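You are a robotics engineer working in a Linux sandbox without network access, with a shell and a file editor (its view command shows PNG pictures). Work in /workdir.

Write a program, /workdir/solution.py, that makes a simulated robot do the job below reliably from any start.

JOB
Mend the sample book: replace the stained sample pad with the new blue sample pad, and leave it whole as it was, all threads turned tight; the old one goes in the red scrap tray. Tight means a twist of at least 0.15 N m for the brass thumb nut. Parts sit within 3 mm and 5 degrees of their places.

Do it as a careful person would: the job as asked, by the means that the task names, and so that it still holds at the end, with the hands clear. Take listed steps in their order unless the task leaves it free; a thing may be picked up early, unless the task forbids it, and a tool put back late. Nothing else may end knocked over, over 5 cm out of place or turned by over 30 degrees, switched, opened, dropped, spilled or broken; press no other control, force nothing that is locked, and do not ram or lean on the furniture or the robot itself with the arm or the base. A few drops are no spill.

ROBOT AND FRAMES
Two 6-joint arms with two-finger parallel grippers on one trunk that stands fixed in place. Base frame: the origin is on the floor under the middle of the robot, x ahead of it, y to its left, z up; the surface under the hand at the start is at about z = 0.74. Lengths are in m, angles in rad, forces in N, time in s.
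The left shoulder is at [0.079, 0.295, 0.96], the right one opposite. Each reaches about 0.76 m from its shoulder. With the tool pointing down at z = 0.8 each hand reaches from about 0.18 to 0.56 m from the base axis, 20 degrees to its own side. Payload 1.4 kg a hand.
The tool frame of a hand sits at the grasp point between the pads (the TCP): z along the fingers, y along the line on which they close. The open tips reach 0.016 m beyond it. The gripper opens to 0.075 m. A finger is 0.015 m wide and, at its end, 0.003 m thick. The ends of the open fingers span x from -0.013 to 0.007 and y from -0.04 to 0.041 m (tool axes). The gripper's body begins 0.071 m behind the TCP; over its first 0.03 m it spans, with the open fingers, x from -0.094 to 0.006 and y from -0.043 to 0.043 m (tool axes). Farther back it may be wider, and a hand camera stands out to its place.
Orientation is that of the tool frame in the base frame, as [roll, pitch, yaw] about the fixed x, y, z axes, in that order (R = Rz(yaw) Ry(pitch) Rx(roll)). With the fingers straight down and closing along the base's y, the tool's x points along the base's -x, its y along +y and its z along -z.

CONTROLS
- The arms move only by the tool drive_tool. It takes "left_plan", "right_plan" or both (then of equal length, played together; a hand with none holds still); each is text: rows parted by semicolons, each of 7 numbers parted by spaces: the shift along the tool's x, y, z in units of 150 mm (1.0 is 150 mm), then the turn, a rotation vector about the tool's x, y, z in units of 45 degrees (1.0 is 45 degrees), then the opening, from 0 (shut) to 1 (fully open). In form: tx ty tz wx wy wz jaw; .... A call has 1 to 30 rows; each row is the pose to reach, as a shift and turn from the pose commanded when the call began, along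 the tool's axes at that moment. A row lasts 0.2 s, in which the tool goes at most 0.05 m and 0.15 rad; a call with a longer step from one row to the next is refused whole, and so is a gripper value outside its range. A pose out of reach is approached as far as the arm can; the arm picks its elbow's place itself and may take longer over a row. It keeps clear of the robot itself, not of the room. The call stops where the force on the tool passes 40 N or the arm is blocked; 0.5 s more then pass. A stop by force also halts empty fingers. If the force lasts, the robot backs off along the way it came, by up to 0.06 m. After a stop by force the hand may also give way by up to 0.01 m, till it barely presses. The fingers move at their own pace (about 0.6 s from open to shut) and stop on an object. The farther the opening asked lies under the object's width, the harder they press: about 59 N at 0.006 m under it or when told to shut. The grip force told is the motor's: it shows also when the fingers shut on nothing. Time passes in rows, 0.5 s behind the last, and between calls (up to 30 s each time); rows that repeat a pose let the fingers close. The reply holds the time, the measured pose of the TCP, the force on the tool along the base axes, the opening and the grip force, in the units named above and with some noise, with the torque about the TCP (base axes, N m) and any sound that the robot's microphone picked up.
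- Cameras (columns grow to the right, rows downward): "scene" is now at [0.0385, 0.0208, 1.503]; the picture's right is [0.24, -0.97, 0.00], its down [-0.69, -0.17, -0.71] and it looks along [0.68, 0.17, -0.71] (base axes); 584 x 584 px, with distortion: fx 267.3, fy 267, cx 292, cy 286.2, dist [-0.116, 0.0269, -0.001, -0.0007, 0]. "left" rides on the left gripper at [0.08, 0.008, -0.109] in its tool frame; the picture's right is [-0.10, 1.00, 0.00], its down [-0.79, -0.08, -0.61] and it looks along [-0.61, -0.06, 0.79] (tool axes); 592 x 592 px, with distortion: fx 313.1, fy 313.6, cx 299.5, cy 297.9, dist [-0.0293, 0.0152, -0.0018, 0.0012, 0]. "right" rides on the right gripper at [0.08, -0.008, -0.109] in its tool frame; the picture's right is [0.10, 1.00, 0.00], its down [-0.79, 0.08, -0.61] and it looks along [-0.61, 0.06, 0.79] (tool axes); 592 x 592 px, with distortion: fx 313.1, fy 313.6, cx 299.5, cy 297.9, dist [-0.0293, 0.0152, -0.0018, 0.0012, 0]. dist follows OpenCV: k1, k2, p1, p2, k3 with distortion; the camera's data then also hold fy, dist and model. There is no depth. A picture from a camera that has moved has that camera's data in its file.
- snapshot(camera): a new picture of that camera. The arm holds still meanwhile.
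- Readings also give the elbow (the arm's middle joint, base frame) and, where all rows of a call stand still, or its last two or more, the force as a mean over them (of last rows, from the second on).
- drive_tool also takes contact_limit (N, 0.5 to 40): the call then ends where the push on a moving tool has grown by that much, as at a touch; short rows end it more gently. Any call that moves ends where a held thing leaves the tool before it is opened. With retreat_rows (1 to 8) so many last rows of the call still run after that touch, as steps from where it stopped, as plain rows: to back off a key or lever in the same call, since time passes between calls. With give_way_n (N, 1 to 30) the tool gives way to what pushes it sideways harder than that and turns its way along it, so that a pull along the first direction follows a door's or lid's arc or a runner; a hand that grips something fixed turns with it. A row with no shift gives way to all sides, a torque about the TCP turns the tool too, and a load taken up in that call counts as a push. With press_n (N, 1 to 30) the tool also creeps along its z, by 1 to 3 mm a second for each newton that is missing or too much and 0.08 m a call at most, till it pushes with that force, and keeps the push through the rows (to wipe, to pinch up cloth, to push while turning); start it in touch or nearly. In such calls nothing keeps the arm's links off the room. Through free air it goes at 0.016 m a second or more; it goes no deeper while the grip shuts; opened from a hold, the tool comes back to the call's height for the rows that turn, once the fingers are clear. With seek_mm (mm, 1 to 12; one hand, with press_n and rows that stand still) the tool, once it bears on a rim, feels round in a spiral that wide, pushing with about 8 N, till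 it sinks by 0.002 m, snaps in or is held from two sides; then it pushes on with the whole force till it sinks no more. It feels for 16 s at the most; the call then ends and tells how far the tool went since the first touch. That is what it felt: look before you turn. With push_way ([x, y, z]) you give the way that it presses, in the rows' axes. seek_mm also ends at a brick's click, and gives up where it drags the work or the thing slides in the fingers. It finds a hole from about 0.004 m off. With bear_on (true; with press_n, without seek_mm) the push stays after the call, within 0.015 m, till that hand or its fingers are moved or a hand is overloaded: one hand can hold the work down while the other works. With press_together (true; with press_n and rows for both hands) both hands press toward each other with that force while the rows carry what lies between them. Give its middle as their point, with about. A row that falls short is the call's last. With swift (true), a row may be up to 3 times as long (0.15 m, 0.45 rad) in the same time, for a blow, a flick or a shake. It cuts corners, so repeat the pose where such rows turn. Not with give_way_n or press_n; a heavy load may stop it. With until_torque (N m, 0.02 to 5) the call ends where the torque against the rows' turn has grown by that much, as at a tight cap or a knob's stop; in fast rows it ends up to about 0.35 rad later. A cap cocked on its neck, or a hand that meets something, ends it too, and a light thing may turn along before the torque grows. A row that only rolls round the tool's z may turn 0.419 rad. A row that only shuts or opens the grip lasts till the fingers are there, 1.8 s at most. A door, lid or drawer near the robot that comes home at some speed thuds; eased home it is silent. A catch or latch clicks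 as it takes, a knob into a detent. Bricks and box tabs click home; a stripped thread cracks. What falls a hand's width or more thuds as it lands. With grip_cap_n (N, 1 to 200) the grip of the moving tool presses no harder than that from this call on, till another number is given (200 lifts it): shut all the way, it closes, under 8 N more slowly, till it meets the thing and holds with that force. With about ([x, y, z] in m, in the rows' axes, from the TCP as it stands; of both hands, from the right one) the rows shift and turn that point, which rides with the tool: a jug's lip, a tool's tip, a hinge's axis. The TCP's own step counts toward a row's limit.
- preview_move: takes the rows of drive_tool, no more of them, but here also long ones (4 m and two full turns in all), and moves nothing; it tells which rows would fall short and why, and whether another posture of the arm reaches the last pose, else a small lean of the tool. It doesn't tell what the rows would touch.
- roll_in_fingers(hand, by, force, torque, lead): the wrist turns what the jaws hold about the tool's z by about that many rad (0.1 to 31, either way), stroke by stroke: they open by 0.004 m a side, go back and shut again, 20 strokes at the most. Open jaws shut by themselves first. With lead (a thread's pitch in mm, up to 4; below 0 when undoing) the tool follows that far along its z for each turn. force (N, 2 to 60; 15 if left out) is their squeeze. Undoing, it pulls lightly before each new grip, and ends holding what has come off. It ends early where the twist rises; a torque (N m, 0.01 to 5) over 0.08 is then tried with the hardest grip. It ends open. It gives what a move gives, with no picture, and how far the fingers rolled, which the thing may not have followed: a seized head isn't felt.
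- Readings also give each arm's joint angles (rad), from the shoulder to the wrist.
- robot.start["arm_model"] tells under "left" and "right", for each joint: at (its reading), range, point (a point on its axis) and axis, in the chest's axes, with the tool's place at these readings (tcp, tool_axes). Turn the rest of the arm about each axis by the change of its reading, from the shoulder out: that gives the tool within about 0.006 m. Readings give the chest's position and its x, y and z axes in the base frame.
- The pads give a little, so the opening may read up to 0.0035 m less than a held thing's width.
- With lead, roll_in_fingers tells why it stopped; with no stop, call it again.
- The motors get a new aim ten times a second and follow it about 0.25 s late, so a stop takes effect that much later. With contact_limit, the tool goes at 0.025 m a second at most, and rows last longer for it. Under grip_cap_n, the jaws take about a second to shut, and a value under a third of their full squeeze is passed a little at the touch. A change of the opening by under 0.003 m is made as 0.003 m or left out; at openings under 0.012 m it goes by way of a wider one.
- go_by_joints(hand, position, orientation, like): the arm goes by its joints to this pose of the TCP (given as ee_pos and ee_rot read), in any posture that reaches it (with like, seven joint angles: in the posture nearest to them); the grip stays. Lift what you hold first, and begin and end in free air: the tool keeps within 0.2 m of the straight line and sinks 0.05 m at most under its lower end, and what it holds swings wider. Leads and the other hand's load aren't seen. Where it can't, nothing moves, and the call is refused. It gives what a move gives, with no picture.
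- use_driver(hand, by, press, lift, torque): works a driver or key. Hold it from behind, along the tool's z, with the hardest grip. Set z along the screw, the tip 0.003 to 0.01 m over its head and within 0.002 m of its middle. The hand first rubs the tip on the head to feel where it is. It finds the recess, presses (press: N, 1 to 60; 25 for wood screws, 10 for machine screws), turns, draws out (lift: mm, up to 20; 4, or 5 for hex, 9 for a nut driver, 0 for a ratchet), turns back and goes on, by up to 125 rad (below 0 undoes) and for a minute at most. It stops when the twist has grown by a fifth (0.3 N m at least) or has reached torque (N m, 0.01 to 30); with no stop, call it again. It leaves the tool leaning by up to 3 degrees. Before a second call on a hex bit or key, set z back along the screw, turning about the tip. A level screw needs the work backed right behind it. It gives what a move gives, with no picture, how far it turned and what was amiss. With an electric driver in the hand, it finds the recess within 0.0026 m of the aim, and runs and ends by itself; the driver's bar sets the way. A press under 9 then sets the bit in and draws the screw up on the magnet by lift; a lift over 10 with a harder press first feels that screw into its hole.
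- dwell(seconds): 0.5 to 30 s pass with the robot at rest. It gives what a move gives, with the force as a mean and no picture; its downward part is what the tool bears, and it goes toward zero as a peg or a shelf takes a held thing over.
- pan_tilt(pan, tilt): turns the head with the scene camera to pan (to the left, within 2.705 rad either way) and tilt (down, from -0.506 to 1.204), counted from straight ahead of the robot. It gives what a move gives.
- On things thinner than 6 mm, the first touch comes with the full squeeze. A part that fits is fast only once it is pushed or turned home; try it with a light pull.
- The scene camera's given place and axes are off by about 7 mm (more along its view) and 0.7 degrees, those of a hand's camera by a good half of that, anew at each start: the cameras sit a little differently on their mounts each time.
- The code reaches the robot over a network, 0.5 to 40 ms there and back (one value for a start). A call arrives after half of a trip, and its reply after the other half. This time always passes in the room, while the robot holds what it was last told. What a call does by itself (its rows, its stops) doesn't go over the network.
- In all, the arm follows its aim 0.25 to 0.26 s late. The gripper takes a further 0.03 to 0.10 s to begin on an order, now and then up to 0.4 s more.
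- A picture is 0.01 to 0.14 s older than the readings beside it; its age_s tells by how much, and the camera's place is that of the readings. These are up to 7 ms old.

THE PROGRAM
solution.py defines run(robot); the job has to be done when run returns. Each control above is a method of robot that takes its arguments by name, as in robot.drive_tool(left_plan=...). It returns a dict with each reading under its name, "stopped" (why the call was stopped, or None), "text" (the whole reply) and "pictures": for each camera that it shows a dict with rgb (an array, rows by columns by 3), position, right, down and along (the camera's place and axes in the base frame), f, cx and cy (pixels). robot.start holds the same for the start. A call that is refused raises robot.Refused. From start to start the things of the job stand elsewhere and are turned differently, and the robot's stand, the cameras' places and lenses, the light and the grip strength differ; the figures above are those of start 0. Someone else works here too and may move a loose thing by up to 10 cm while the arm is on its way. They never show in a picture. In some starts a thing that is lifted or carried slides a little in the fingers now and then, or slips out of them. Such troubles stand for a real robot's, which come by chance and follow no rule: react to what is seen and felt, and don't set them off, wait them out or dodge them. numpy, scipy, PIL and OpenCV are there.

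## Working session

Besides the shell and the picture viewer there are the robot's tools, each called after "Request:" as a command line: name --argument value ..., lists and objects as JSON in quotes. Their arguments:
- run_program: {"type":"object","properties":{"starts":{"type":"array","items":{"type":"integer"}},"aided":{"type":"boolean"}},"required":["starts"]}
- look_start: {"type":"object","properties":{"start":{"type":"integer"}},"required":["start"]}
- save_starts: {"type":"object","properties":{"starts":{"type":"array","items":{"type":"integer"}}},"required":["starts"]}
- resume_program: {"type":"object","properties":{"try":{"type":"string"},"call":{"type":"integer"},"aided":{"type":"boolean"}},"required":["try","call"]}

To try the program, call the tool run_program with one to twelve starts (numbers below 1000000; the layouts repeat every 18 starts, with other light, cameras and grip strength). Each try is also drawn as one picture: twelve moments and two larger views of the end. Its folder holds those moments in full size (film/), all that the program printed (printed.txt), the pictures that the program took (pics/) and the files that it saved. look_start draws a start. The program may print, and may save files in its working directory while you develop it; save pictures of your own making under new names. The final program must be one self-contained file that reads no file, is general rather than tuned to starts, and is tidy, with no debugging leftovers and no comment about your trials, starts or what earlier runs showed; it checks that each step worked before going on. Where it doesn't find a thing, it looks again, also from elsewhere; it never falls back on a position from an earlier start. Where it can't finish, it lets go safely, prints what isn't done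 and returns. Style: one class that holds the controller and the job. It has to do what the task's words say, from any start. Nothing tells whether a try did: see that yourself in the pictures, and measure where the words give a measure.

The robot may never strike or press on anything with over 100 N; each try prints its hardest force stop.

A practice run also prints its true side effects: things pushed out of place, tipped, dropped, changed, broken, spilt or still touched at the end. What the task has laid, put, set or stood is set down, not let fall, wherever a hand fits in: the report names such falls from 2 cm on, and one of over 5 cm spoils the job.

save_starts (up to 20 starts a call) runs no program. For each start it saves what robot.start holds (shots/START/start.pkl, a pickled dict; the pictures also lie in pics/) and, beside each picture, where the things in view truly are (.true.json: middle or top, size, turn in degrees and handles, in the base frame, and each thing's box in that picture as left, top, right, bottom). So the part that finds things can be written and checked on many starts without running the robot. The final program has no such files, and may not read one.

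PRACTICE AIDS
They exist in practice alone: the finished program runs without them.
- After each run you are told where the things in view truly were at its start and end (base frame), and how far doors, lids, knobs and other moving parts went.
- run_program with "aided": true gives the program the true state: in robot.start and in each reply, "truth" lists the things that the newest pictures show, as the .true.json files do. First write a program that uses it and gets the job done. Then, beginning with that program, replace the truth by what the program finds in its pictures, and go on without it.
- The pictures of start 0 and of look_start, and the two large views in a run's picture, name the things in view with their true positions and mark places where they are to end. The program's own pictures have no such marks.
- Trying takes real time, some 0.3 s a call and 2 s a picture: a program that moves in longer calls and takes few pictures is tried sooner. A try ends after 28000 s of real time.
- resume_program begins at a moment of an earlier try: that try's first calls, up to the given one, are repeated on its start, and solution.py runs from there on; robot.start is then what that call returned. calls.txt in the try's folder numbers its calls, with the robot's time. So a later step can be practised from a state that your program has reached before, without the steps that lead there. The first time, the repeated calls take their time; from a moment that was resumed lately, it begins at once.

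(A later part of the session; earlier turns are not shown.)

```bash
cd /workdir; cat dev/p1_geom.py dev/dbg.py dev/exp.py dev/mk.sh dev/ed.py
```

```text
"""Mend the sample book: swap its stained pad for the new blue one.

The left arm does the work. The scene camera tells roughly where things lie; the
hand camera, calibrated against the fingers and the book, places them exactly by
fitting their edges. The arm is soft, so it presses by aiming beyond what it touches.

Poses are 4 x 4 matrices. The frame of a thing sits in the middle of its underside,
with x along its length and, for the parts of the book, +y toward the posts.
"""
from collections import namedtuple
from contextlib import suppress
from itertools import combinations, islice, product
from types import SimpleNamespace as Record

import cv2
import numpy as np
from numpy.linalg import inv, norm
from scipy.optimize import least_squares
from scipy.spatial.transform import Rotation

ATTEMPTS = 14
TABLE = 0.74
OPEN = 0.075                        # the widest opening of the jaws
TIP = 0.016                         # how far the fingertips reach beyond the TCP
CAMERA_BOX = ((0, -0.035, -0.16), (0.097, 0.035, -0.096))
STIFFNESS = np.array([80, 80, 80, 10, 10, 10])      # of the joints, in N m per rad
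COVER = (0.075, 0.029, 0.008)       # half length, half width, thickness
PAD = (0.074, 0.028, 0.012)
TRAY = (0.12, 0.085, 0.03)
TRAY_WALL = 0.004
BOARD = (0.1, 0.05, 0.012)
STRIPE = 0.011                      # where a pad's plain binding strip begins
PAD_SEAT = 0.032                    # heights in the book
COVER_SEAT = 0.044
NUT_SEAT = 0.052
POST_TOP = 0.060
POSTS = np.array([[-0.05, 0.016, 0.0], [0.05, 0.016, 0.0]])
NUT_RADIUS, NUT_HEIGHT = 0.0121, 0.014
THREAD = 0.005                      # how far a nut travels on its post
LEAD = 0.0008 / (2 * np.pi)         # and how far for each rad
FLAT = np.pi / 6                    # from one flat of a nut to the next
STROKE = 7 * FLAT                   # the longest roll of the wrist
TIGHT, TIGHT_ENOUGH = 0.32, 0.25    # twists in N m, well over the 0.15 that is asked
# A finger's outline as its camera sees it (tool axes, y counted from the pad).
FINGER = np.array([[-38.1, 1.3, -21.9], [-16.8, -0.1, 1.8], [-4.6, 0, 16], [6.0, 0, 16],
                   [6.2, 2.7, 16], [6.6, 7.3, -11.4], [6.8, 14.3, -28.75]]) / 1000
PLAIN, LIGHT, DARK, YELLOW, BLUE, RUDDY = range(6)  # kinds of edge, by what lies on their inner side
PIECE = 8                           # points in one piece of an edge
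AREA = ((0.15, 0.85), (-0.45, 0.8)) # the part of the room that is searched and mapped
CELL = 0.004
# Colours: ranges of pinkness, warmth and lightness, counted from the table's.
MAT = ((-0.1, 0.02), (-0.4, 0.2), (-3, 0.5))
WOOD = ((0.2, 0.36), (0.05, 0.7), (-3, 0.2))
LABEL = ((0.07, 0.18), (-0.15, 0.25), (-0.15, 3))
NAVY = ((0.1, 0.28), (-1.2, -0.14), (-3, 3))
OCHRE = ((0.0, 0.16), (0.25, 0.9), (-3, 3))
GREEN = ((-0.7, -0.1), (-0.3, 0.3), (-3, 3))
BRASS = ((-0.5, -0.03), (0.35, 2), (-3, 3))
RED = ((0.45, 1.5), (-0.1, 1.2), (-3, 3))
Patch = namedtuple("Patch", "half y0 y1 z colour")     # a level rectangle of one colour on a thing


# ---------------------------------------------------------------- poses

def frame(place=(0, 0, 0), turn=(0, 0, 0)):
    pose = np.eye(4)
    pose[:3, :3] = cv2.Rodrigues(np.array(turn, float))[0]
    pose[:3, 3] = place
    return pose


def upright(place, yaw):
    return frame(place, (0, 0, yaw))


def shifted(pose, by):
    return frame(by) @ pose


def raised(pose, by):
    return shifted(pose, (0, 0, by))


def at_height(pose, z):
    return raised(pose, z - pose[2, 3])


def levelled(pose, z=None):
    return upright((*pose[:2, 3], pose[2, 3] if z is None else z), yaw_of(pose))


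def apart(a, b):
    return norm((a - b)[:2, 3])


def apply(pose, points):
    return np.asarray(points, float) @ pose[:3, :3].T + pose[:3, 3]


def twist(pose):
    return np.r_[pose[:3, 3], Rotation.from_matrix(pose[:3, :3]).as_rotvec()]


def yaw_of(pose):
    return np.arctan2(pose[1, 0], pose[0, 0])


def tilt_of(pose):
    return np.arccos(np.clip(pose[2, 2], -1, 1))


def wrap(angle):
    return (angle + np.pi) % (2 * np.pi) - np.pi


def hand_pose(place, heading, pitch=0.0):
    """Fingers down, the camera looking toward heading; pitch swings them that way."""
    return upright(place, heading) @ frame(turn=(0, np.pi - pitch, 0))


def heading_of(hand):
    return np.arctan2(-hand[0, 1], hand[1, 1])


# ---------------------------------------------------------------- the arm's geometry

def arm_geometry(start, side):
    """Axes, lengths and limits of an arm in the base frame, the joints of both counted the same way round."""
    model, used = start["arm_model"][side], [0, 1, 3, 4, 5, 6]
    signs = np.ones(6) if side == "left" else np.array([-1, 1, 1, 1, -1, -1])
    chest = np.array(start["chest position"])
    points, axes = np.array(model["point"])[used] + chest, np.array(model["axis"])[used] * signs[:, None]
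    tool = frame(model["tcp"] + chest, Rotation.from_matrix(np.array(model["tool_axes"]).T).as_rotvec())
    wrist = points[5] + axes[5] * ((points[4] - points[5]) @ axes[5])
    arm = Record(side=side, points=points, axes=axes, at=np.array(model["at"])[used] * signs, tool=tool,
                 limits=np.sort(np.array(model["range"])[used] * signs[:, None]), wrist=apply(inv(tool), wrist),
                 base=np.r_[points[0, :2], points[1, 2]], out=norm((points[1] - points[0])[:2]),
                 upper=norm(points[2] - points[1]), fore=norm(points[3] - points[2]),
                 link=norm(wrist - points[3]), zero=np.zeros(6))
    arm.zero = arm.at - joints_for(arm, tool)[0]
    return arm


def tool_for(arm, joints):
    pose = np.eye(4)
    for point, axis, angle in zip(arm.points, arm.axes, joints - arm.at):
        pose = pose @ frame(point, axis * angle) @ frame(-point)
    return pose @ arm.tool


def joints_for(arm, tool):
    """The joint angles for a tool pose, and the reach that is left over."""
    wrist = apply(tool, arm.wrist) - arm.base
    bearing = np.arctan2(wrist[1], wrist[0])
    axes = upright((0, 0, 0), -bearing)[:3, :3] @ tool[:3, :3]
    slope = np.pi - np.arctan2(axes[0, 2], -axes[2, 2])
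    out = norm(wrist[:2]) - arm.out - arm.link * np.sin(slope)
    up = wrist[2] - arm.link * np.cos(slope)
    span = np.hypot(out, up)
    elbow = np.arccos(np.clip((span ** 2 - arm.upper ** 2 - arm.fore ** 2) / (2 * arm.upper * arm.fore), -1, 1))
    shoulder = np.arctan2(out, up) - np.arctan2(arm.fore * np.sin(elbow), arm.upper + arm.fore * np.cos(elbow))
    joints = [-bearing, shoulder, elbow, slope - shoulder - elbow,
              np.arcsin(np.clip(axes[1, 2], -1, 1)), np.arctan2(-axes[1, 0], axes[1, 1])]
    return joints + arm.zero, arm.upper + arm.fore - span



# ======== development only
import sys, pickle
np.set_printoptions(precision=4, suppress=True, linewidth=200)
_fit = fit_edges; _n=[0]
def draw_fit(view,pose,shape,guess=None,S=2):
    im=cv2.resize(view.rgb,None,fx=S,fy=S,interpolation=cv2.INTER_CUBIC).clip(0,255).astype(np.uint8)
    for P,good,bad in ((guess,(255,255,0),(255,255,0)),(pose,(0,255,0),(255,0,255))):
        e=edge_profiles(view,P,shape,3) if P is not None else None
        if e is None: continue
        w=(e.peaks*(np.abs(e.offsets)<=.5)).max(1)
        for uv,k in zip(e.pixels,w):
            cv2.polylines(im,[((((uv[1:-1] if P is pose else uv[[3,3]])+.5)*S-.5)*16).astype(np.int32)],False,good if k>.08 else bad,1,cv2.LINE_AA,4)
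    return im
def fit_edges(view,guess,shape,doubt):
    f=_fit(view,guess,shape,doubt); _n[0]+=1
    name=shape.__qualname__.split('_')[0]
    d=twist(inv(guess)@f.pose)
    pickle.dump(dict(view=Record(**{**vars(view),'rgb':None,'hidden':None if view.hidden is None else cv2.imencode('.png',view.hidden)[1]}),guess=guess,doubt=doubt,name=name,fn=shape.__qualname__.split('.')[0],args=dict(zip(shape.__code__.co_freevars,[c.cell_contents for c in shape.__closure__ or ()])) if name!='finger' else None,pose=f.pose),open(f'fit{_n[0]:03d}.pkl','wb'))
    print(f'    fit{_n[0]:03d} {name} share {f.share:.2f} n {f.count:.0f} at',(f.pose[:3,3]*1e3).round(1),f'{np.degrees(yaw_of(f.pose)):.1f} moved',(d[:3]*1e3).round(1),np.degrees(d[3:]).round(1))
    return f
def truth(m,names=None):
    T=sorted([t for t in m.state.get('truth',[]) if 'centre' in t and t['name'][:5] not in('green',) and t['name'][:6]!='red sa'],key=lambda t:norm(t['centre']-m.hand()[:3,3]+[0,0,.012]))[:1]
    T+=[t for t in m.state.get('truth',[]) if t['name']=='sample book']
    return ' | '.join(f"{t['name'][:5]} {[round(c*1e3) for c in t['centre']]} {t['yaw']:.0f} {t['tilt']}" for t in T)
def true_pose(m,name,k=0):
    t=[t for t in m.state['truth'] if t['name']==name][k]
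    return upright(t['centre'][:2]+[t['foot_top_z'][0]],np.radians(t['yaw']))
def show(m,tag,names=('sample book','brass thumb nut')):
    h=m.hand(); l=m.state
    print(tag,f"t{l['time']:.0f}",(h[:3,3]*1e3).round(1),'e',((h-m.arm.aim)[:3,3]*1e3).round(1),f'{np.degrees(wrap(heading_of(h)-heading_of(m.arm.aim))):.1f}','Fz',m.read('contact_force')[2],'Tz',m.read('ft_torque')[2],'o',m.read('opening'),m.read('grip_force'),l['stopped'] or '',{k:v for k,v in l.items() if 'sound' in k or 'hear' in k} or '',truth(m,names))
class Counted:
    def __init__(s,robot): s.r=robot; s.n=0; s.start=robot.start; s.Refused=robot.Refused
    def __getattr__(s,k):
        def f(**kw):
            out=getattr(s.r,k)(**kw); s.n+=1
            snd=[l for l in out['text'].split('\n') if l.strip() and not l.startswith(('time','left_','right_','chest','head pan')) and k!='snapshot']
            if out.get('stopped') or snd: print('   !!',s.n,k,out.get('stopped'),snd)
            return out
        return f
SIMPLE=('load','free','home','bench','screwed','tight','scrapped','left','right')
def checkpoint(m,name):
    m.move(m.arm.aim); ix=lambda t:[o is t for o in m.things+[m.green]].index(True)
    pickle.dump(dict(start=m._start,simple={k:getattr(m,k) for k in SIMPLE},poses=[t.pose for t in m.things],stack=[ix(t) for t in m.stack],posts=m.posts,side=m.arm.side,n=m.robot.n),open(f'ck_{m.robot.n}.pkl','wb')); print('CHECKPOINT',name,m.robot.n,f"t{m.state['time']:.0f}")
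def restore(robot,run,n):
    d=pickle.load(open(f'/workdir/runs/{run}/ck_{n}.pkl','rb'))
    m=Mender(Record(start=d['start'])); m._start=d['start']; vars(m).update(d['simple']); m.arm=getattr(m,d['side'])
    m.note_book([(m.things+[m.green])[i] for i in d['stack']],d['posts'])
    for t,p in zip(m.things,d['poses']): t.pose=p
    m.robot=Counted(robot); m.robot.n=n; m.state=robot.start
    return m
def _wrap(name,ck):
    f=getattr(Mender,name)
    def g(m,*a,**k):
        tag=name+' '+' '.join(str(getattr(x,'name',x)) for x in a if isinstance(x,(int,Record)))
        if ck and not m.held: checkpoint(m,tag)
        else: print(' >',tag,m.robot.n)
        return f(m,*a,**k)
    setattr(Mender,name,g)
for _k in 'unscrew take_off scrap put_on start_nut screw_down tighten return_book'.split(): _wrap(_k,True)
for _k in 'free_hand retrieve find survey slide_book pick set_down rake calibrate_joints lift_off'.split(): _wrap(_k,False)
_hv=Mender.hand_view; _pic=[0]
def hand_view(m):
    v=_hv(m); _pic[0]+=1; v.pic=_pic[0]; return v
Mender.hand_view=hand_view
_sj=Mender.set_jaws
def set_jaws(m,o,*a):
    _sj(m,o,*a); show(m,'   shut' if o==0 else '   open')
Mender.set_jaws=set_jaws
def keep(m,name,**more):
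    v=m.hand_view(); pickle.dump(dict(view=Record(**{**vars(v),'rgb':v.rgb.astype(np.uint8)}),truth=m.state.get('truth'),read=m.reading(),**more),open(f'v_{name}.pkl','wb'))
    cv2.imwrite(f'v_{name}.png',v.rgb[...,::-1].astype(np.uint8)); return v
_drive=Mender.drive; _lag=open('lag.txt','w',buffering=1)
def drive(m,path,**o):
    ok=_drive(m,path,**o); l=m.state
    print(*np.r_[m.robot.n,joints_for(m.arm,m.arm.sent)[0],joints_for(m.arm,m.reading())[0],m.read('contact_force'),m.read('ft_torque'),m.read('joint angles')].round(5),file=_lag); return ok
Mender.drive=drive
RESUME=None
ATTEMPTS=5
def run(robot):
    sys.stdout=open('log.txt','w',buffering=1)
    if RESUME and 'arm_model' not in robot.start or RESUME and robot.start['time']>0: m=restore(robot,*RESUME)
    else: m=Mender(Counted(robot)); m._start=robot.start
    try: m.mend()
    except Exception:
        import traceback; traceback.print_exc(file=sys.stdout); keep(m,'end')
cd /workdir; cat dev/p1_geom.py dev/p2_vis.py dev/p2b_find.py dev/p3_ctl.py dev/p4_job.py dev/dbg.py dev/exp.py > solution.py
[ -n "$1" ] && sed -i "s/^RESUME=None/RESUME=('$1',$2)/" solution.py
python3 -c "import ast;ast.parse(open('solution.py').read())"
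def sub(f,a,b,n=1):
    f=f'/workdir/dev/{f}.py'; s=open(f).read(); assert s.count(a)>=1,(f,a); assert n==0 or s.count(a)==n,(f,a,s.count(a)); open(f,'w').write(s.replace(a,b))
def fn(f,name,text):
    """replace the function or method name"""
    import re
    f=f'/workdir/dev/{f}.py'; s=open(f).read(); m=re.search(r'^( *)def '+name+r'\(',s,re.M); assert m,name
    e=re.compile(r'\n\n+(?= {0,%d}\S)|\n*\Z'%len(m[1])).search(s,m.end())
    open(f,'w').write(s[:m.start()]+text.strip('\n')+s[e.start():] if text else s[:m.start()]+s[e.end():])
```

```bash
cd /workdir; cat dev/p3_ctl.py | head -290
```

```text
class Setback(Exception):
    """A step didn't go as it should."""


class Mender:
    """The controller of the arms, and the job."""

    def __init__(self, robot):
        self.robot = robot
        self.state = robot.start
        self.right, self.left = arm_geometry(robot.start, "right"), arm_geometry(robot.start, "left")
        for arm in (self.right, self.left):
            self.arm = arm                                      # the arm at work
            arm.errors, arm.shift = np.zeros(6), np.zeros(3)    # true minus read joint angles, and place
            arm.sent = self.reading()                           # the pose commanded, as the robot counts it
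            arm.aim = self.reading()                            # the true pose that is meant by it
            arm.jaw, arm.push = OPEN, 0.0
            arm.mount = inv(arm.sent) @ view_of(robot.start["pictures"][arm.side]).pose
            arm.calibrated = False
        nut = (NUT_RADIUS, NUT_RADIUS, NUT_HEIGHT)
        self.nuts = [thing_of(name, nut, nut_model, coat(nut, BRASS, 0.009), hold=0.004, least_share=0.22)
                     for name in ("first nut", "second nut")]
        self.cover = thing_of("cover", COVER, cover_model, hold=0.002, seat=COVER_SEAT, patches=[
            Patch(0.075, 0.002, 0.029, 0.008, WOOD), Patch(0.05, -0.023, -0.001, 0.008, LABEL)])
        self.green = thing_of("green pad", PAD, None, coat(PAD, GREEN, 0.012), seat=PAD_SEAT - PAD[2])
        self.old = thing_of("stained pad", PAD, pale_pad_model, coat(PAD, OCHRE, 0.008))
        self.new = thing_of("blue pad", PAD, blue_pad_model, coat(PAD, NAVY, 0.008), floors=(BOARD[2], 0.0))
        self.tray = thing_of("scrap tray", TRAY, tray_model, coat(TRAY, RED, 0.004, 0.026))
        self.board = thing_of("board", BOARD, None, coat(BOARD, OCHRE, 0.009))
        self.book = thing_of("book", (*COVER[:2], POST_TOP + 0.008), None, None)
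        self.things = [self.book, self.tray, self.board, self.new, self.old, self.cover, *self.nuts]
        self.note_book([self.green, self.old, self.cover], {0, 1})
        self.held, self.load = None, None       # the thing that is carried, and its pose in the hand
        self.astray = None                      # a thing that got out of the hand
        self.free = None                        # the cells of AREA that show bare table
        self.home, self.bench = None, None      # where the book lay, and where it is worked on
        self.screwed = [0.0, 0.0]               # how far the fingers have turned each nut down
        self.scrapped, self.tight = False, False

    def note_book(self, stack, posts):
        """Record which parts are in the book now, and which posts have their nuts."""
        self.stack, self.posts = stack, set(posts)
        part = stack[-1]
        top = part.seat + part.size[2]
        self.book.shape = book_model(top, sorted(posts))
        self.book.patches = [patch._replace(z=patch.z + part.seat) for patch in part.patches]
        self.book.hold = top - 0.018
        for fitted in stack + [self.nuts[post] for post in posts]:
            fitted.pose = None

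    # ------------------------------------------------------------ the hand's pose

    def read(self, name):
        return self.state[f"{self.arm.side}_{name}"]

    def reading(self):
        return frame(self.read("ee_pos"), Rotation.from_euler("xyz", self.read("ee_rot")).as_rotvec())

    def corrected(self, reading, errors, shift):
        joints = joints_for(self.arm, reading)[0]
        return shifted(tool_for(self.arm, joints + errors) @ inv(tool_for(self.arm, joints)) @ reading, shift)

    def hand(self):
        """The true pose of the hand, as far as it is known."""
        return self.corrected(self.reading(), self.arm.errors, self.arm.shift)

    def bearing(self, pose):
        return np.arctan2(pose[1, 3] - self.arm.base[1], pose[0, 3] - self.arm.base[0])

    def ahead(self, bearing, distance, height=0.0):
        return np.r_[self.arm.base[:2] + distance * np.array([np.cos(bearing), np.sin(bearing)]), TABLE + height]

    def nearer(self, pose, by):
        bearing = self.bearing(pose)
        return shifted(pose, (-by * np.cos(bearing), -by * np.sin(bearing), 0))

    def reachable(self, pose, margin=0.06):
        joints, spare = joints_for(self.arm, shifted(pose, -self.arm.shift))
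        joints = joints - self.arm.errors
        low, high = self.arm.limits.T
        return spare > margin / 10 and (joints > low + margin).all() and (joints < high - margin).all()

    def others(self, thing):
        return [other for other in self.things if other.pose is not None and other is not thing]

    def room_for(self, poses, but=None):
        """The least distance from the hand and its load, at these poses, to the things on the table."""
        solids = gripper_solids(OPEN) + [box_corners(*CAMERA_BOX)]
        points = points_in(solids + ([apply(self.load, corners_of(self.held))] if self.held else gripper_solids(0)))
        points = np.vstack([apply(pose, points) for pose in poses])
        points = points[points[:, 2] < TABLE + 0.1]
        return min([gap_to(other, points).min(initial=1) for other in self.others(but) if other is not self.board] + [1])

    def possible(self, pose, thing):
        """Whether the hand can come down on a thing, or with it, to pose."""
        return self.reachable(pose) and self.reachable(raised(pose, 0.02)) and self.room_for([pose], thing) > 0.004

    # ------------------------------------------------------------ moving

    def command_for(self, pose):
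        """What to ask of the robot, within its joints' limits, for the hand to be at pose and push as it should."""
        arm = self.arm
        joints = joints_for(arm, shifted(pose, -arm.shift))[0]
        if arm.push:
            levers = [(tool_for(arm, joints + step) - tool_for(arm, joints))[2, 3] / 1e-4 for step in np.eye(6) * 1e-4]
            joints = joints - arm.push * np.array(levers) / STIFFNESS
        low, high = arm.limits.T
        return tool_for(arm, np.clip(joints - arm.errors, low + (0.03, 0.03, 0.15, 0.03, 0.03, 0.03), high - 0.03))

    def drive(self, path, **options):
        """Send the hand along a path of true poses."""
        arm, poses = self.arm, [self.arm.sent]
        for pose in path:
            start, goal = poses[-1], self.command_for(pose)
            change = twist(inv(start) @ goal)
            poses += [goal] if norm(change[:3]) < 0.045 and norm(change[3:]) < 0.145 else self.path(start, goal)
        for first in range(1, len(poses), 22):
            part, units = poses[first:first + 22], np.repeat([0.15, np.pi / 4], 3)
            rows = [np.r_[twist(inv(arm.sent) @ pose) / units, arm.jaw / OPEN] for pose in part]
            plan = "; ".join(" ".join(f"{value:.6f}" for value in row) for row in rows)
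            self.state = self.robot.drive_tool(**{arm.side + "_plan": plan}, **options)
            arm.sent = part[-1]
            lag = twist(inv(arm.sent) @ self.reading())
            if self.state["stopped"] or norm(lag[:3]) + 0.1 * norm(lag[3:]) > 0.045 + 0.003 * arm.push:
                arm.sent, arm.aim, arm.push = self.reading(), self.hand(), 0.0
                raise Setback(f"the {arm.side} arm stopped short: {self.state['stopped'] or 'it was held back'}")
        arm.aim = path[-1]
        if self.held and self.read("opening") < self.held.size[1]:
            self.astray, self.held = self.held, None
            self.astray.pose = levelled(self.hand() @ self.load, TABLE)
            raise Setback(f"the {self.astray.name} slipped out of the fingers")

    def path(self, start, goal, step=0.025, turn=0.13):
        """A straight line, on which the wrist turns the way that its joints allow."""
        a, b = joints_for(self.arm, start)[0], joints_for(self.arm, goal)[0]
        change = b - a
        swing = abs(change[5] - change[0]) + abs(change[1:4].sum()) + abs(change[4])
        swing += abs(change[0]) * max(norm(start[:2, 2]), norm(goal[:2, 2]))
        count = int(np.ceil(max(norm((goal - start)[:3, 3]) / step, swing / turn, 1)))
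        poses = []
        for share in np.arange(1, count) / count:
            pose = tool_for(self.arm, a + share * change)
            pose[:3, 3] = start[:3, 3] + share * (goal - start)[:3, 3]
            poses.append(pose)
        return poses + [goal]

    def move(self, *goals, step=0.025):
        starts = (self.arm.aim,) + goals
        self.drive([pose for a, b in zip(starts, goals) for pose in self.path(a, b, step)])

    def travel(self, goal):
        """Go up, over and down to goal, no higher than what is in the way demands."""
        for height in TABLE + np.arange(0.05, 0.16, 0.008):
            a, b = (at_height(pose, max(pose[2, 3], height)) for pose in (self.arm.aim, goal))
            if self.room_for([a] + self.path(a, b)) > 0.014:
                break
        self.move(a, a, b, b, goal, step=0.02)

    def settle(self, goal, within=(0.0007, 0.0007, 0.001), tries=6):
        """Aim off until the hand, which friction holds back, has come to goal."""
        for _ in range(tries):
            miss = (goal - self.hand())[:3, 3]
            if (np.abs(miss) < within).all():
                break
            lead = (self.arm.aim - goal)[:3, 3] + miss * (0.7, 0.7, 0.9)
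            self.move(shifted(goal, lead.clip((-0.016, -0.016, -0.008), 0.016)))

    def go(self, goal):
        self.move(goal, step=0.008)
        self.settle(goal)

    def set_jaws(self, opening, force=200):
        self.arm.jaw = opening
        self.drive([self.arm.aim], grip_cap_n=force)

    def bear_down(self, force):
        for self.arm.push in np.linspace(self.arm.push, force, 4)[1:]:
            self.drive([self.arm.aim])

    def park(self):
        bearing = 0.1 * np.sign(self.arm.base[1])
        self.travel(hand_pose(self.ahead(bearing, 0.24, 0.2), bearing))

    def use(self, arm):
        if arm is not self.arm:
            self.park()
            self.arm = arm

    # ------------------------------------------------------------ looking

    def hand_view(self):
        side = self.arm.side
        view = view_of(self.robot.snapshot(camera=side)["pictures"][side])
        view.hand = self.hand()
        view.pose = view.hand @ self.arm.mount
        view.hidden = hull_mask(view, view.hand, gripper_solids(self.read("opening")))
        return view

    def view_past_load(self):
        """A picture that also tells how the held thing sits in the fingers now."""
        view, thing = self.hand_view(), self.held
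        doubt = doubt_of(0.002, 0.0003, 0.002, 0.001) if thing.size[2] == NUT_HEIGHT else np.diag(
            np.array([0.003, 0.001, 0.001, 0.003, 0.04, 0.01]) ** 2)
        fit = fit_edges(view, view.hand @ self.load, thing.shape, doubt)
        if fit.share < 0.7 * thing.least_share:
            raise Setback(f"the {thing.name} has shifted in the fingers")
        self.load = inv(view.hand) @ fit.pose
        view.hidden |= hull_mask(view, fit.pose, [corners_of(thing)])
        return view

    def doubt_about(self, thing):
        """How far off a thing that lies level may be seen; a nut is too small to show its height."""
        if not self.arm.calibrated:
            return doubt_of(0.006, 0.007, 0.045, 0.06, (0, 0, thing.hold))
        if thing.size[2] == NUT_HEIGHT:
            return doubt_of(0.004, 0.0003, 0.002, 0.001)
        if thing is self.book and self.cover not in self.stack:
            return doubt_of(0.004, 0.0005, 0.004, 0.04, (0, 0, thing.hold))
        return doubt_of(0.004, 0.002, 0.01, 0.04, (0, 0, thing.hold))

    def track(self, thing, view=None):
        """Refine the pose of a thing that should still lie where it was."""
        guess = levelled(thing.pose, TABLE) if thing is self.book else thing.pose
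        fit = fit_edges(view or self.hand_view(), guess, thing.shape, self.doubt_about(thing))
        if fit.share < 0.8 * thing.least_share:
            raise Setback(f"the {thing.name} isn't where it was")
        thing.pose = fit.pose

    def recognise(self, thing, view):
        """Find a thing anywhere near its last place in a close picture; False if it isn't there."""
        grid = grid_over(thing.pose[:2, 3, None] + (-0.2, 0.2))
        guesses = [match.pose for floor in thing.floors
                   for match in spot(view, thing, grid + (0, 0, floor), self.places_for(thing, grid))[:2]]
        fits = [fit_edges(view, guess, thing.shape, self.doubt_about(thing)) for guess in guesses + [thing.pose]]
        if thing.size == PAD:
            guesses = [right_way_round(view, fit.pose, PAD[2]) for fit in fits if fit.share > 0.15]
            fits = [fit_edges(view, guess, thing.shape, doubt) for guess in guesses
                    for doubt in (self.doubt_about(thing), doubt_of(0.005, 0.005, 0.1, 0.05))]
        fits = [fit for fit in fits if fit.share > thing.least_share]
        if fits:
            thing.pose = max(fits, key=lambda fit: fit.share * fit.count).pose
            if thing is self.book and self.cover not in self.stack and thing.pose[:, 0] @ self.bench[:, 0] < 0:
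                thing.pose = thing.pose @ upright((0, 0, 0), np.pi)     # an open book has the same edges both ways
        return bool(fits)

    def viewpoint(self, thing, side=0.0, pitch=None, distance=None):
        """A pose from which the camera has a thing in full view, with the hand clear of everything."""
        top = raised(thing.pose, thing.patches[0].z)
        back = frame((0, 0, -(distance or 0.025 + 2 * thing.size[1])))
        for lean in np.arange(0, 0.61, 0.1) if pitch is None else [pitch]:
            pose = hand_pose(top[:3, 3], self.bearing(top) + side, lean) @ back
            if self.reachable(pose, 0.15):
                break
        for _ in range(60):
            if joints_for(self.arm, shifted(pose, -self.arm.shift))[1] < 0.015:
                pose = self.nearer(pose, 0.01)
            elif self.room_for([pose]) < 0.02:
                pose = raised(pose, 0.005)
            else:
                break
        return pose

    def inspect(self, thing):
        for _ in range(3):
            before = thing.pose
            self.travel(self.viewpoint(thing))
            if self.arm.jaw < OPEN:
                self.set_jaws(OPEN)
            if not self.recognise(thing, self.hand_view()):
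                return False
            if apart(before, thing.pose) < 0.03:
                break
        return True

    def survey(self):
        """Look over the table from above, and map where it is bare."""
        grid, views, outward = grid_over(AREA), [], np.sign(self.arm.base[1])
        free = np.zeros(grid.shape[:2], bool)
        for bearing, pitch in ((-0.8, 0.15), (-0.55, 0.45), (-0.25, 0.15), (0.05, 0.45), (0.25, 0.15)):
            self.travel(hand_pose(self.ahead(outward * bearing, 0.29, 0.3), outward * bearing, pitch))
            views.append(self.hand_view())
            colours, seen = top_view(views[-1], grid)
            free |= seen & (cv2.blur(likeness(colours, MAT), (3, 3)) > 0.5)
        self.free = cv2.morphologyEx(free.astype(np.uint8), cv2.MORPH_OPEN, np.ones((5, 5), np.uint8))
        return views

    def places_for(self, thing, grid):
        """The cells of a grid that lie on the table, and not where another such thing is."""
        table = cv2.fillConvexPoly(self.free.copy(), cv2.convexHull(cv2.findNonZero(self.free)), 1)
        allowed = sample(table, cells_of(grid)) > 0
```

```bash
cd /workdir; cat dev/p3_ctl.py | tail -n +291
```

```text
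        for other in self.others(thing):
            allowed &= (other.shape is not thing.shape) | (gap_to(other, grid) > 0.005)
        return allowed

    def matches_in(self, views, thing):
        grid = grid_over(AREA) + (0, 0, thing.floors[0])
        matches = [match for view in views for match in spot(view, thing, grid, self.places_for(thing, grid))]
        return sorted(matches, key=lambda match: -match.score)

    def find(self, thing):
        """Look closely at a thing; if it isn't there, search the table for it."""
        if thing.pose is not None and self.inspect(thing):
            return
        tried, last = [], thing.pose
        for match in self.matches_in(self.survey(), thing):
            if len(tried) < 4 and all(apart(match.pose, pose) > 0.04 for pose in tried):
                tried.append(match.pose)
                thing.pose = match.pose
                if self.inspect(thing):
                    return
        thing.pose = last
        raise Setback(f"the {thing.name} can't be found")

    def calibrate_mount(self):
        """Find where the camera sits on the hand, from the outline of the open fingers."""
        for turn in (0, 0.8, -1.6):
            self.move(self.arm.aim @ upright((0, 0, 0), turn))
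            view = self.hand_view()
            view.pose, view.hidden = self.arm.mount, None
            fit = fit_edges(view, np.eye(4), finger_model(self.read("opening")), doubt_of(0.004, 0.005, 0.006, 0.006))
            if fit.share > 0.6:
                self.arm.mount = inv(fit.pose) @ self.arm.mount
                return
        raise Setback(f"the {self.arm.side} camera doesn't see its fingers")

    def calibrate_joints(self, thing):
        """Look at a thing that lies on the table from several sides and solve for the joints' errors."""
        arm, sights, place = self.arm, [], levelled(thing.pose, TABLE)
        for side, pitch, distance in ((-1.4, 0, 0.06), (-0.7, 0.35, 0.09), (0, 0, 0.06), (0, 0.5, 0.06),
                                      (0.7, 0.35, 0.09), (1.4, 0, 0.06)):
            self.travel(self.viewpoint(thing, side, pitch, distance))
            view = self.hand_view()
            doubt = doubt_of(0.008, 0.005, 0.04, 0.06, (inv(place) @ view.hand)[:3, 3])
            fit = fit_edges(view, thing.pose, thing.shape, doubt)
            if fit.share > 0.45 and fit.count > 22:
                held = inv(fit.pose) @ view.hand
                noise = 4 * inv(fit.firmness) + doubt_of(0.0008, 0.0005, 0.004, 0.003, held[:3, 3])
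                sights.append((self.reading(), held, np.linalg.cholesky(inv(noise)).T))
        if len(sights) < 4:
            raise Setback(f"the {thing.name} wasn't seen well from all sides")

        def unpack(values):
            return values[:6], values[6:9], place @ upright((*values[9:11], 0), values[11])

        def misfit(values):
            errors, shift, pose = unpack(values)
            terms = [weight @ twist(inv(pose) @ self.corrected(read, errors, shift) @ inv(held))
                     for read, held, weight in sights]
            drift = (self.corrected(middle, errors, shift) - middle)[:3, 3]
            return np.concatenate(terms + [values / spread, drift / 0.003])

        middle = hand_pose(self.ahead(0, 0.35, 0.2), 0)
        spread = np.array([0.01, 0.015, 0.025, 0.05, 0.03, 0.08, 0.03, 0.03, 0.003, 0.03, 0.03, 0.1])
        solution = least_squares(misfit, np.zeros(12), x_scale=spread, loss="soft_l1", f_scale=2)
        if solution.cost > 150:
            raise Setback(f"the views of the {thing.name} don't agree")
        arm.errors, arm.shift, thing.pose = unpack(solution.x)
        arm.aim, arm.calibrated = self.corrected(arm.sent, arm.errors, arm.shift), True
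        print('calib', len(sights), np.degrees(arm.errors).round(2), solution.x[6:].round(4), solution.cost)  #DBG

    # ------------------------------------------------------------ handling

    def free_spots(self, thing, near, yaws):
        """Poses on the bare table that leave room round a thing, the nearest first."""
        grid, free = grid_over(AREA), self.free.copy()
        length, width, _ = thing.size
        if thing is self.book:
            free[gap_to(thing, grid) < 0.03] = 1
        for other in self.others(thing):
            free[gap_to(other, grid) < (0.035 if other is self.book else 0.005)] = 0
        room = cv2.distanceTransform(free, cv2.DIST_L2, 5) * CELL - width - 0.025
        places = grid[::3, ::3][room[::3, ::3] > 0]
        for place in places[np.argsort(norm(places - near, axis=1))]:
            for yaw in yaws:
                pose = upright(place, yaw)
                ends = apply(pose, np.outer((-1, 1), (length - width / 2, 0, 0)))
                if sample(room, cells_of(ends)).min() > 0:
                    yield pose

    def rest_spots(self, thing):
        """Where a part can wait: the pads between the arms, the others on the outer side."""
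        near = np.array([0.34, -0.02, TABLE]) if thing.size == PAD else self.ahead(0.2, 0.28)
        return list(islice(self.free_spots(thing, near, np.pi / 4 * np.array([-2, 2, -3, 1, -1, 3, 0, 4])), 400))

    def choose_grip(self, thing, goals):
        """The first grip that the hand can take and bring to one of goals, with that goal; or None."""
        for grip in grips_on(thing):
            if self.possible(thing.pose @ grip, thing):
                for goal in goals:
                    if self.possible(goal @ grip, thing):
                        return grip, goal
        return None

    def reach_for(self, thing, grip, width):
        """Come down on a thing, correcting by sight, until it is between the fingers."""
        above = raised(thing.pose @ grip, 0.03)
        if apart(self.arm.aim, above) > 0.012 or abs(wrap(heading_of(self.arm.aim) - heading_of(above))) > 0.3:
            self.travel(above)
        self.arm.jaw = min(OPEN, width + 0.021)
        for _ in range(3):
            self.track(thing)
            goal = thing.pose @ grip
            if norm((goal - self.hand())[:3, 3]) < 0.002:
                break
            if (self.hand() - goal)[2, 3] > 0.012:
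                self.move(at_height(goal, self.arm.aim[2, 3]), goal, step=0.008)
            self.settle(goal)
        if (self.hand() - goal)[2, 3] > 0.005:
            raise Setback(f"the fingers didn't get down to the {thing.name}")

    def shut_on(self, width, force=200):
        self.set_jaws(0, force)
        if abs(self.read("opening") - width + 0.001) > 0.004:
            raise Setback("the fingers didn't get a proper grip")

    def close_on(self, thing, grip, width, force=200):
        self.reach_for(thing, grip, width)
        self.shut_on(width, force)

    def take_up(self, thing, pose):
        """Count a gripped thing as carried; the fingers have centred it between them."""
        load = inv(self.hand()) @ pose
        load[1, 3] = 0
        self.held, self.load, thing.pose = thing, load, None

    def pick(self, thing, grip):
        self.close_on(thing, grip, 2 * thing.size[1])
        self.take_up(thing, thing.pose)
        self.move(raised(self.arm.aim, 0.025), step=0.006)
        self.view_past_load()

    def let_go(self):
        """Stop bearing down, and open the fingers."""
        if self.held:
            self.held.pose, self.held = self.hand() @ self.load, None
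        if self.arm.push:
            self.bear_down(0)
        elif (self.hand() - self.arm.aim)[2, 3] > 0.002:
            self.move(at_height(self.arm.aim, self.hand()[2, 3] - 0.001), step=0.005)
        self.set_jaws(min(OPEN, self.read("opening") + 0.021))

    def set_down(self, goal, onto=None):
        """Lower the held thing to goal until it bears, and let go; goal moves with the thing onto."""
        thing = self.held
        self.travel(raised(goal @ inv(self.load), 0.04 if onto is self.tray else 0.02))
        if onto:
            relative = inv(onto.pose) @ goal
            self.track(onto, self.view_past_load())
            goal = levelled(onto.pose @ relative)
        pose = goal @ inv(self.load)
        self.settle(at_height(pose, self.hand()[2, 3]), (0.002, 0.002, 0.005))
        for depth in (0.002, 0.006, 0.01):
            self.move(at_height(shifted(pose, (self.arm.aim - pose)[:3, 3]), pose[2, 3] - depth), step=0.004)
            if (self.hand() - self.arm.aim)[2, 3] > 0.0045:
                break
        self.let_go()
        thing.pose = levelled(thing.pose, goal[2, 3])
        self.move(raised(self.arm.aim, 0.03), step=0.01)

    def put_aside(self):
        thing = self.held
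        for goal in self.rest_spots(thing):
            if self.possible(goal @ inv(self.load), thing):
                return self.set_down(goal)
        raise Setback(f"there is no room for the {thing.name}")

    def rake(self, thing):
        """Reach over a thing with shut fingers and draw its nearer end toward the robot."""
        length, width, _ = thing.size
        end, side = np.sign(apply(inv(thing.pose), self.arm.base)[:2])
        for share, pitch, roll in product((0.5, 0.8), np.arange(0, 1.06, 0.07), (1, -1)):
            tip = thing.pose @ frame((end * share * length, -side * (width + 0.008 + 0.012 * pitch), 0.003))
            pose = hand_pose(tip[:3, 3], self.bearing(tip), pitch) @ frame((0, 0, -TIP), (0, 0, roll * np.pi / 2))
            if self.possible(pose, thing):
                break
        else:
            raise Setback(f"the {thing.name} lies out of reach")
        relative = inv(thing.pose) @ pose
        self.travel(raised(pose, thing.size[2] + 0.02))
        self.track(thing)
        pose = shifted(pose, (thing.pose @ relative - pose)[:3, 3])
        self.set_jaws(0)
        self.go(pose)
        for by in (0.02, 0.04, 0.06):
            lead = (self.arm.aim - self.hand())[2, 3]
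            self.move(raised(self.nearer(pose, by), np.clip(lead, -0.006, 0.01)), step=0.004)
        self.move(raised(self.nearer(self.hand(), -0.006), 0.04), step=0.008)

    def plan_carry(self, thing, goals):
        """Find a thing, rake it within reach if need be, and choose a grip and one of the poses that goals() gives."""
        for _ in range(6):
            self.find(thing)
            choice = self.choose_grip(thing, goals())
            if choice:
                return choice
            self.rake(thing)
        raise Setback(f"the {thing.name} can't be gripped where it lies")
```

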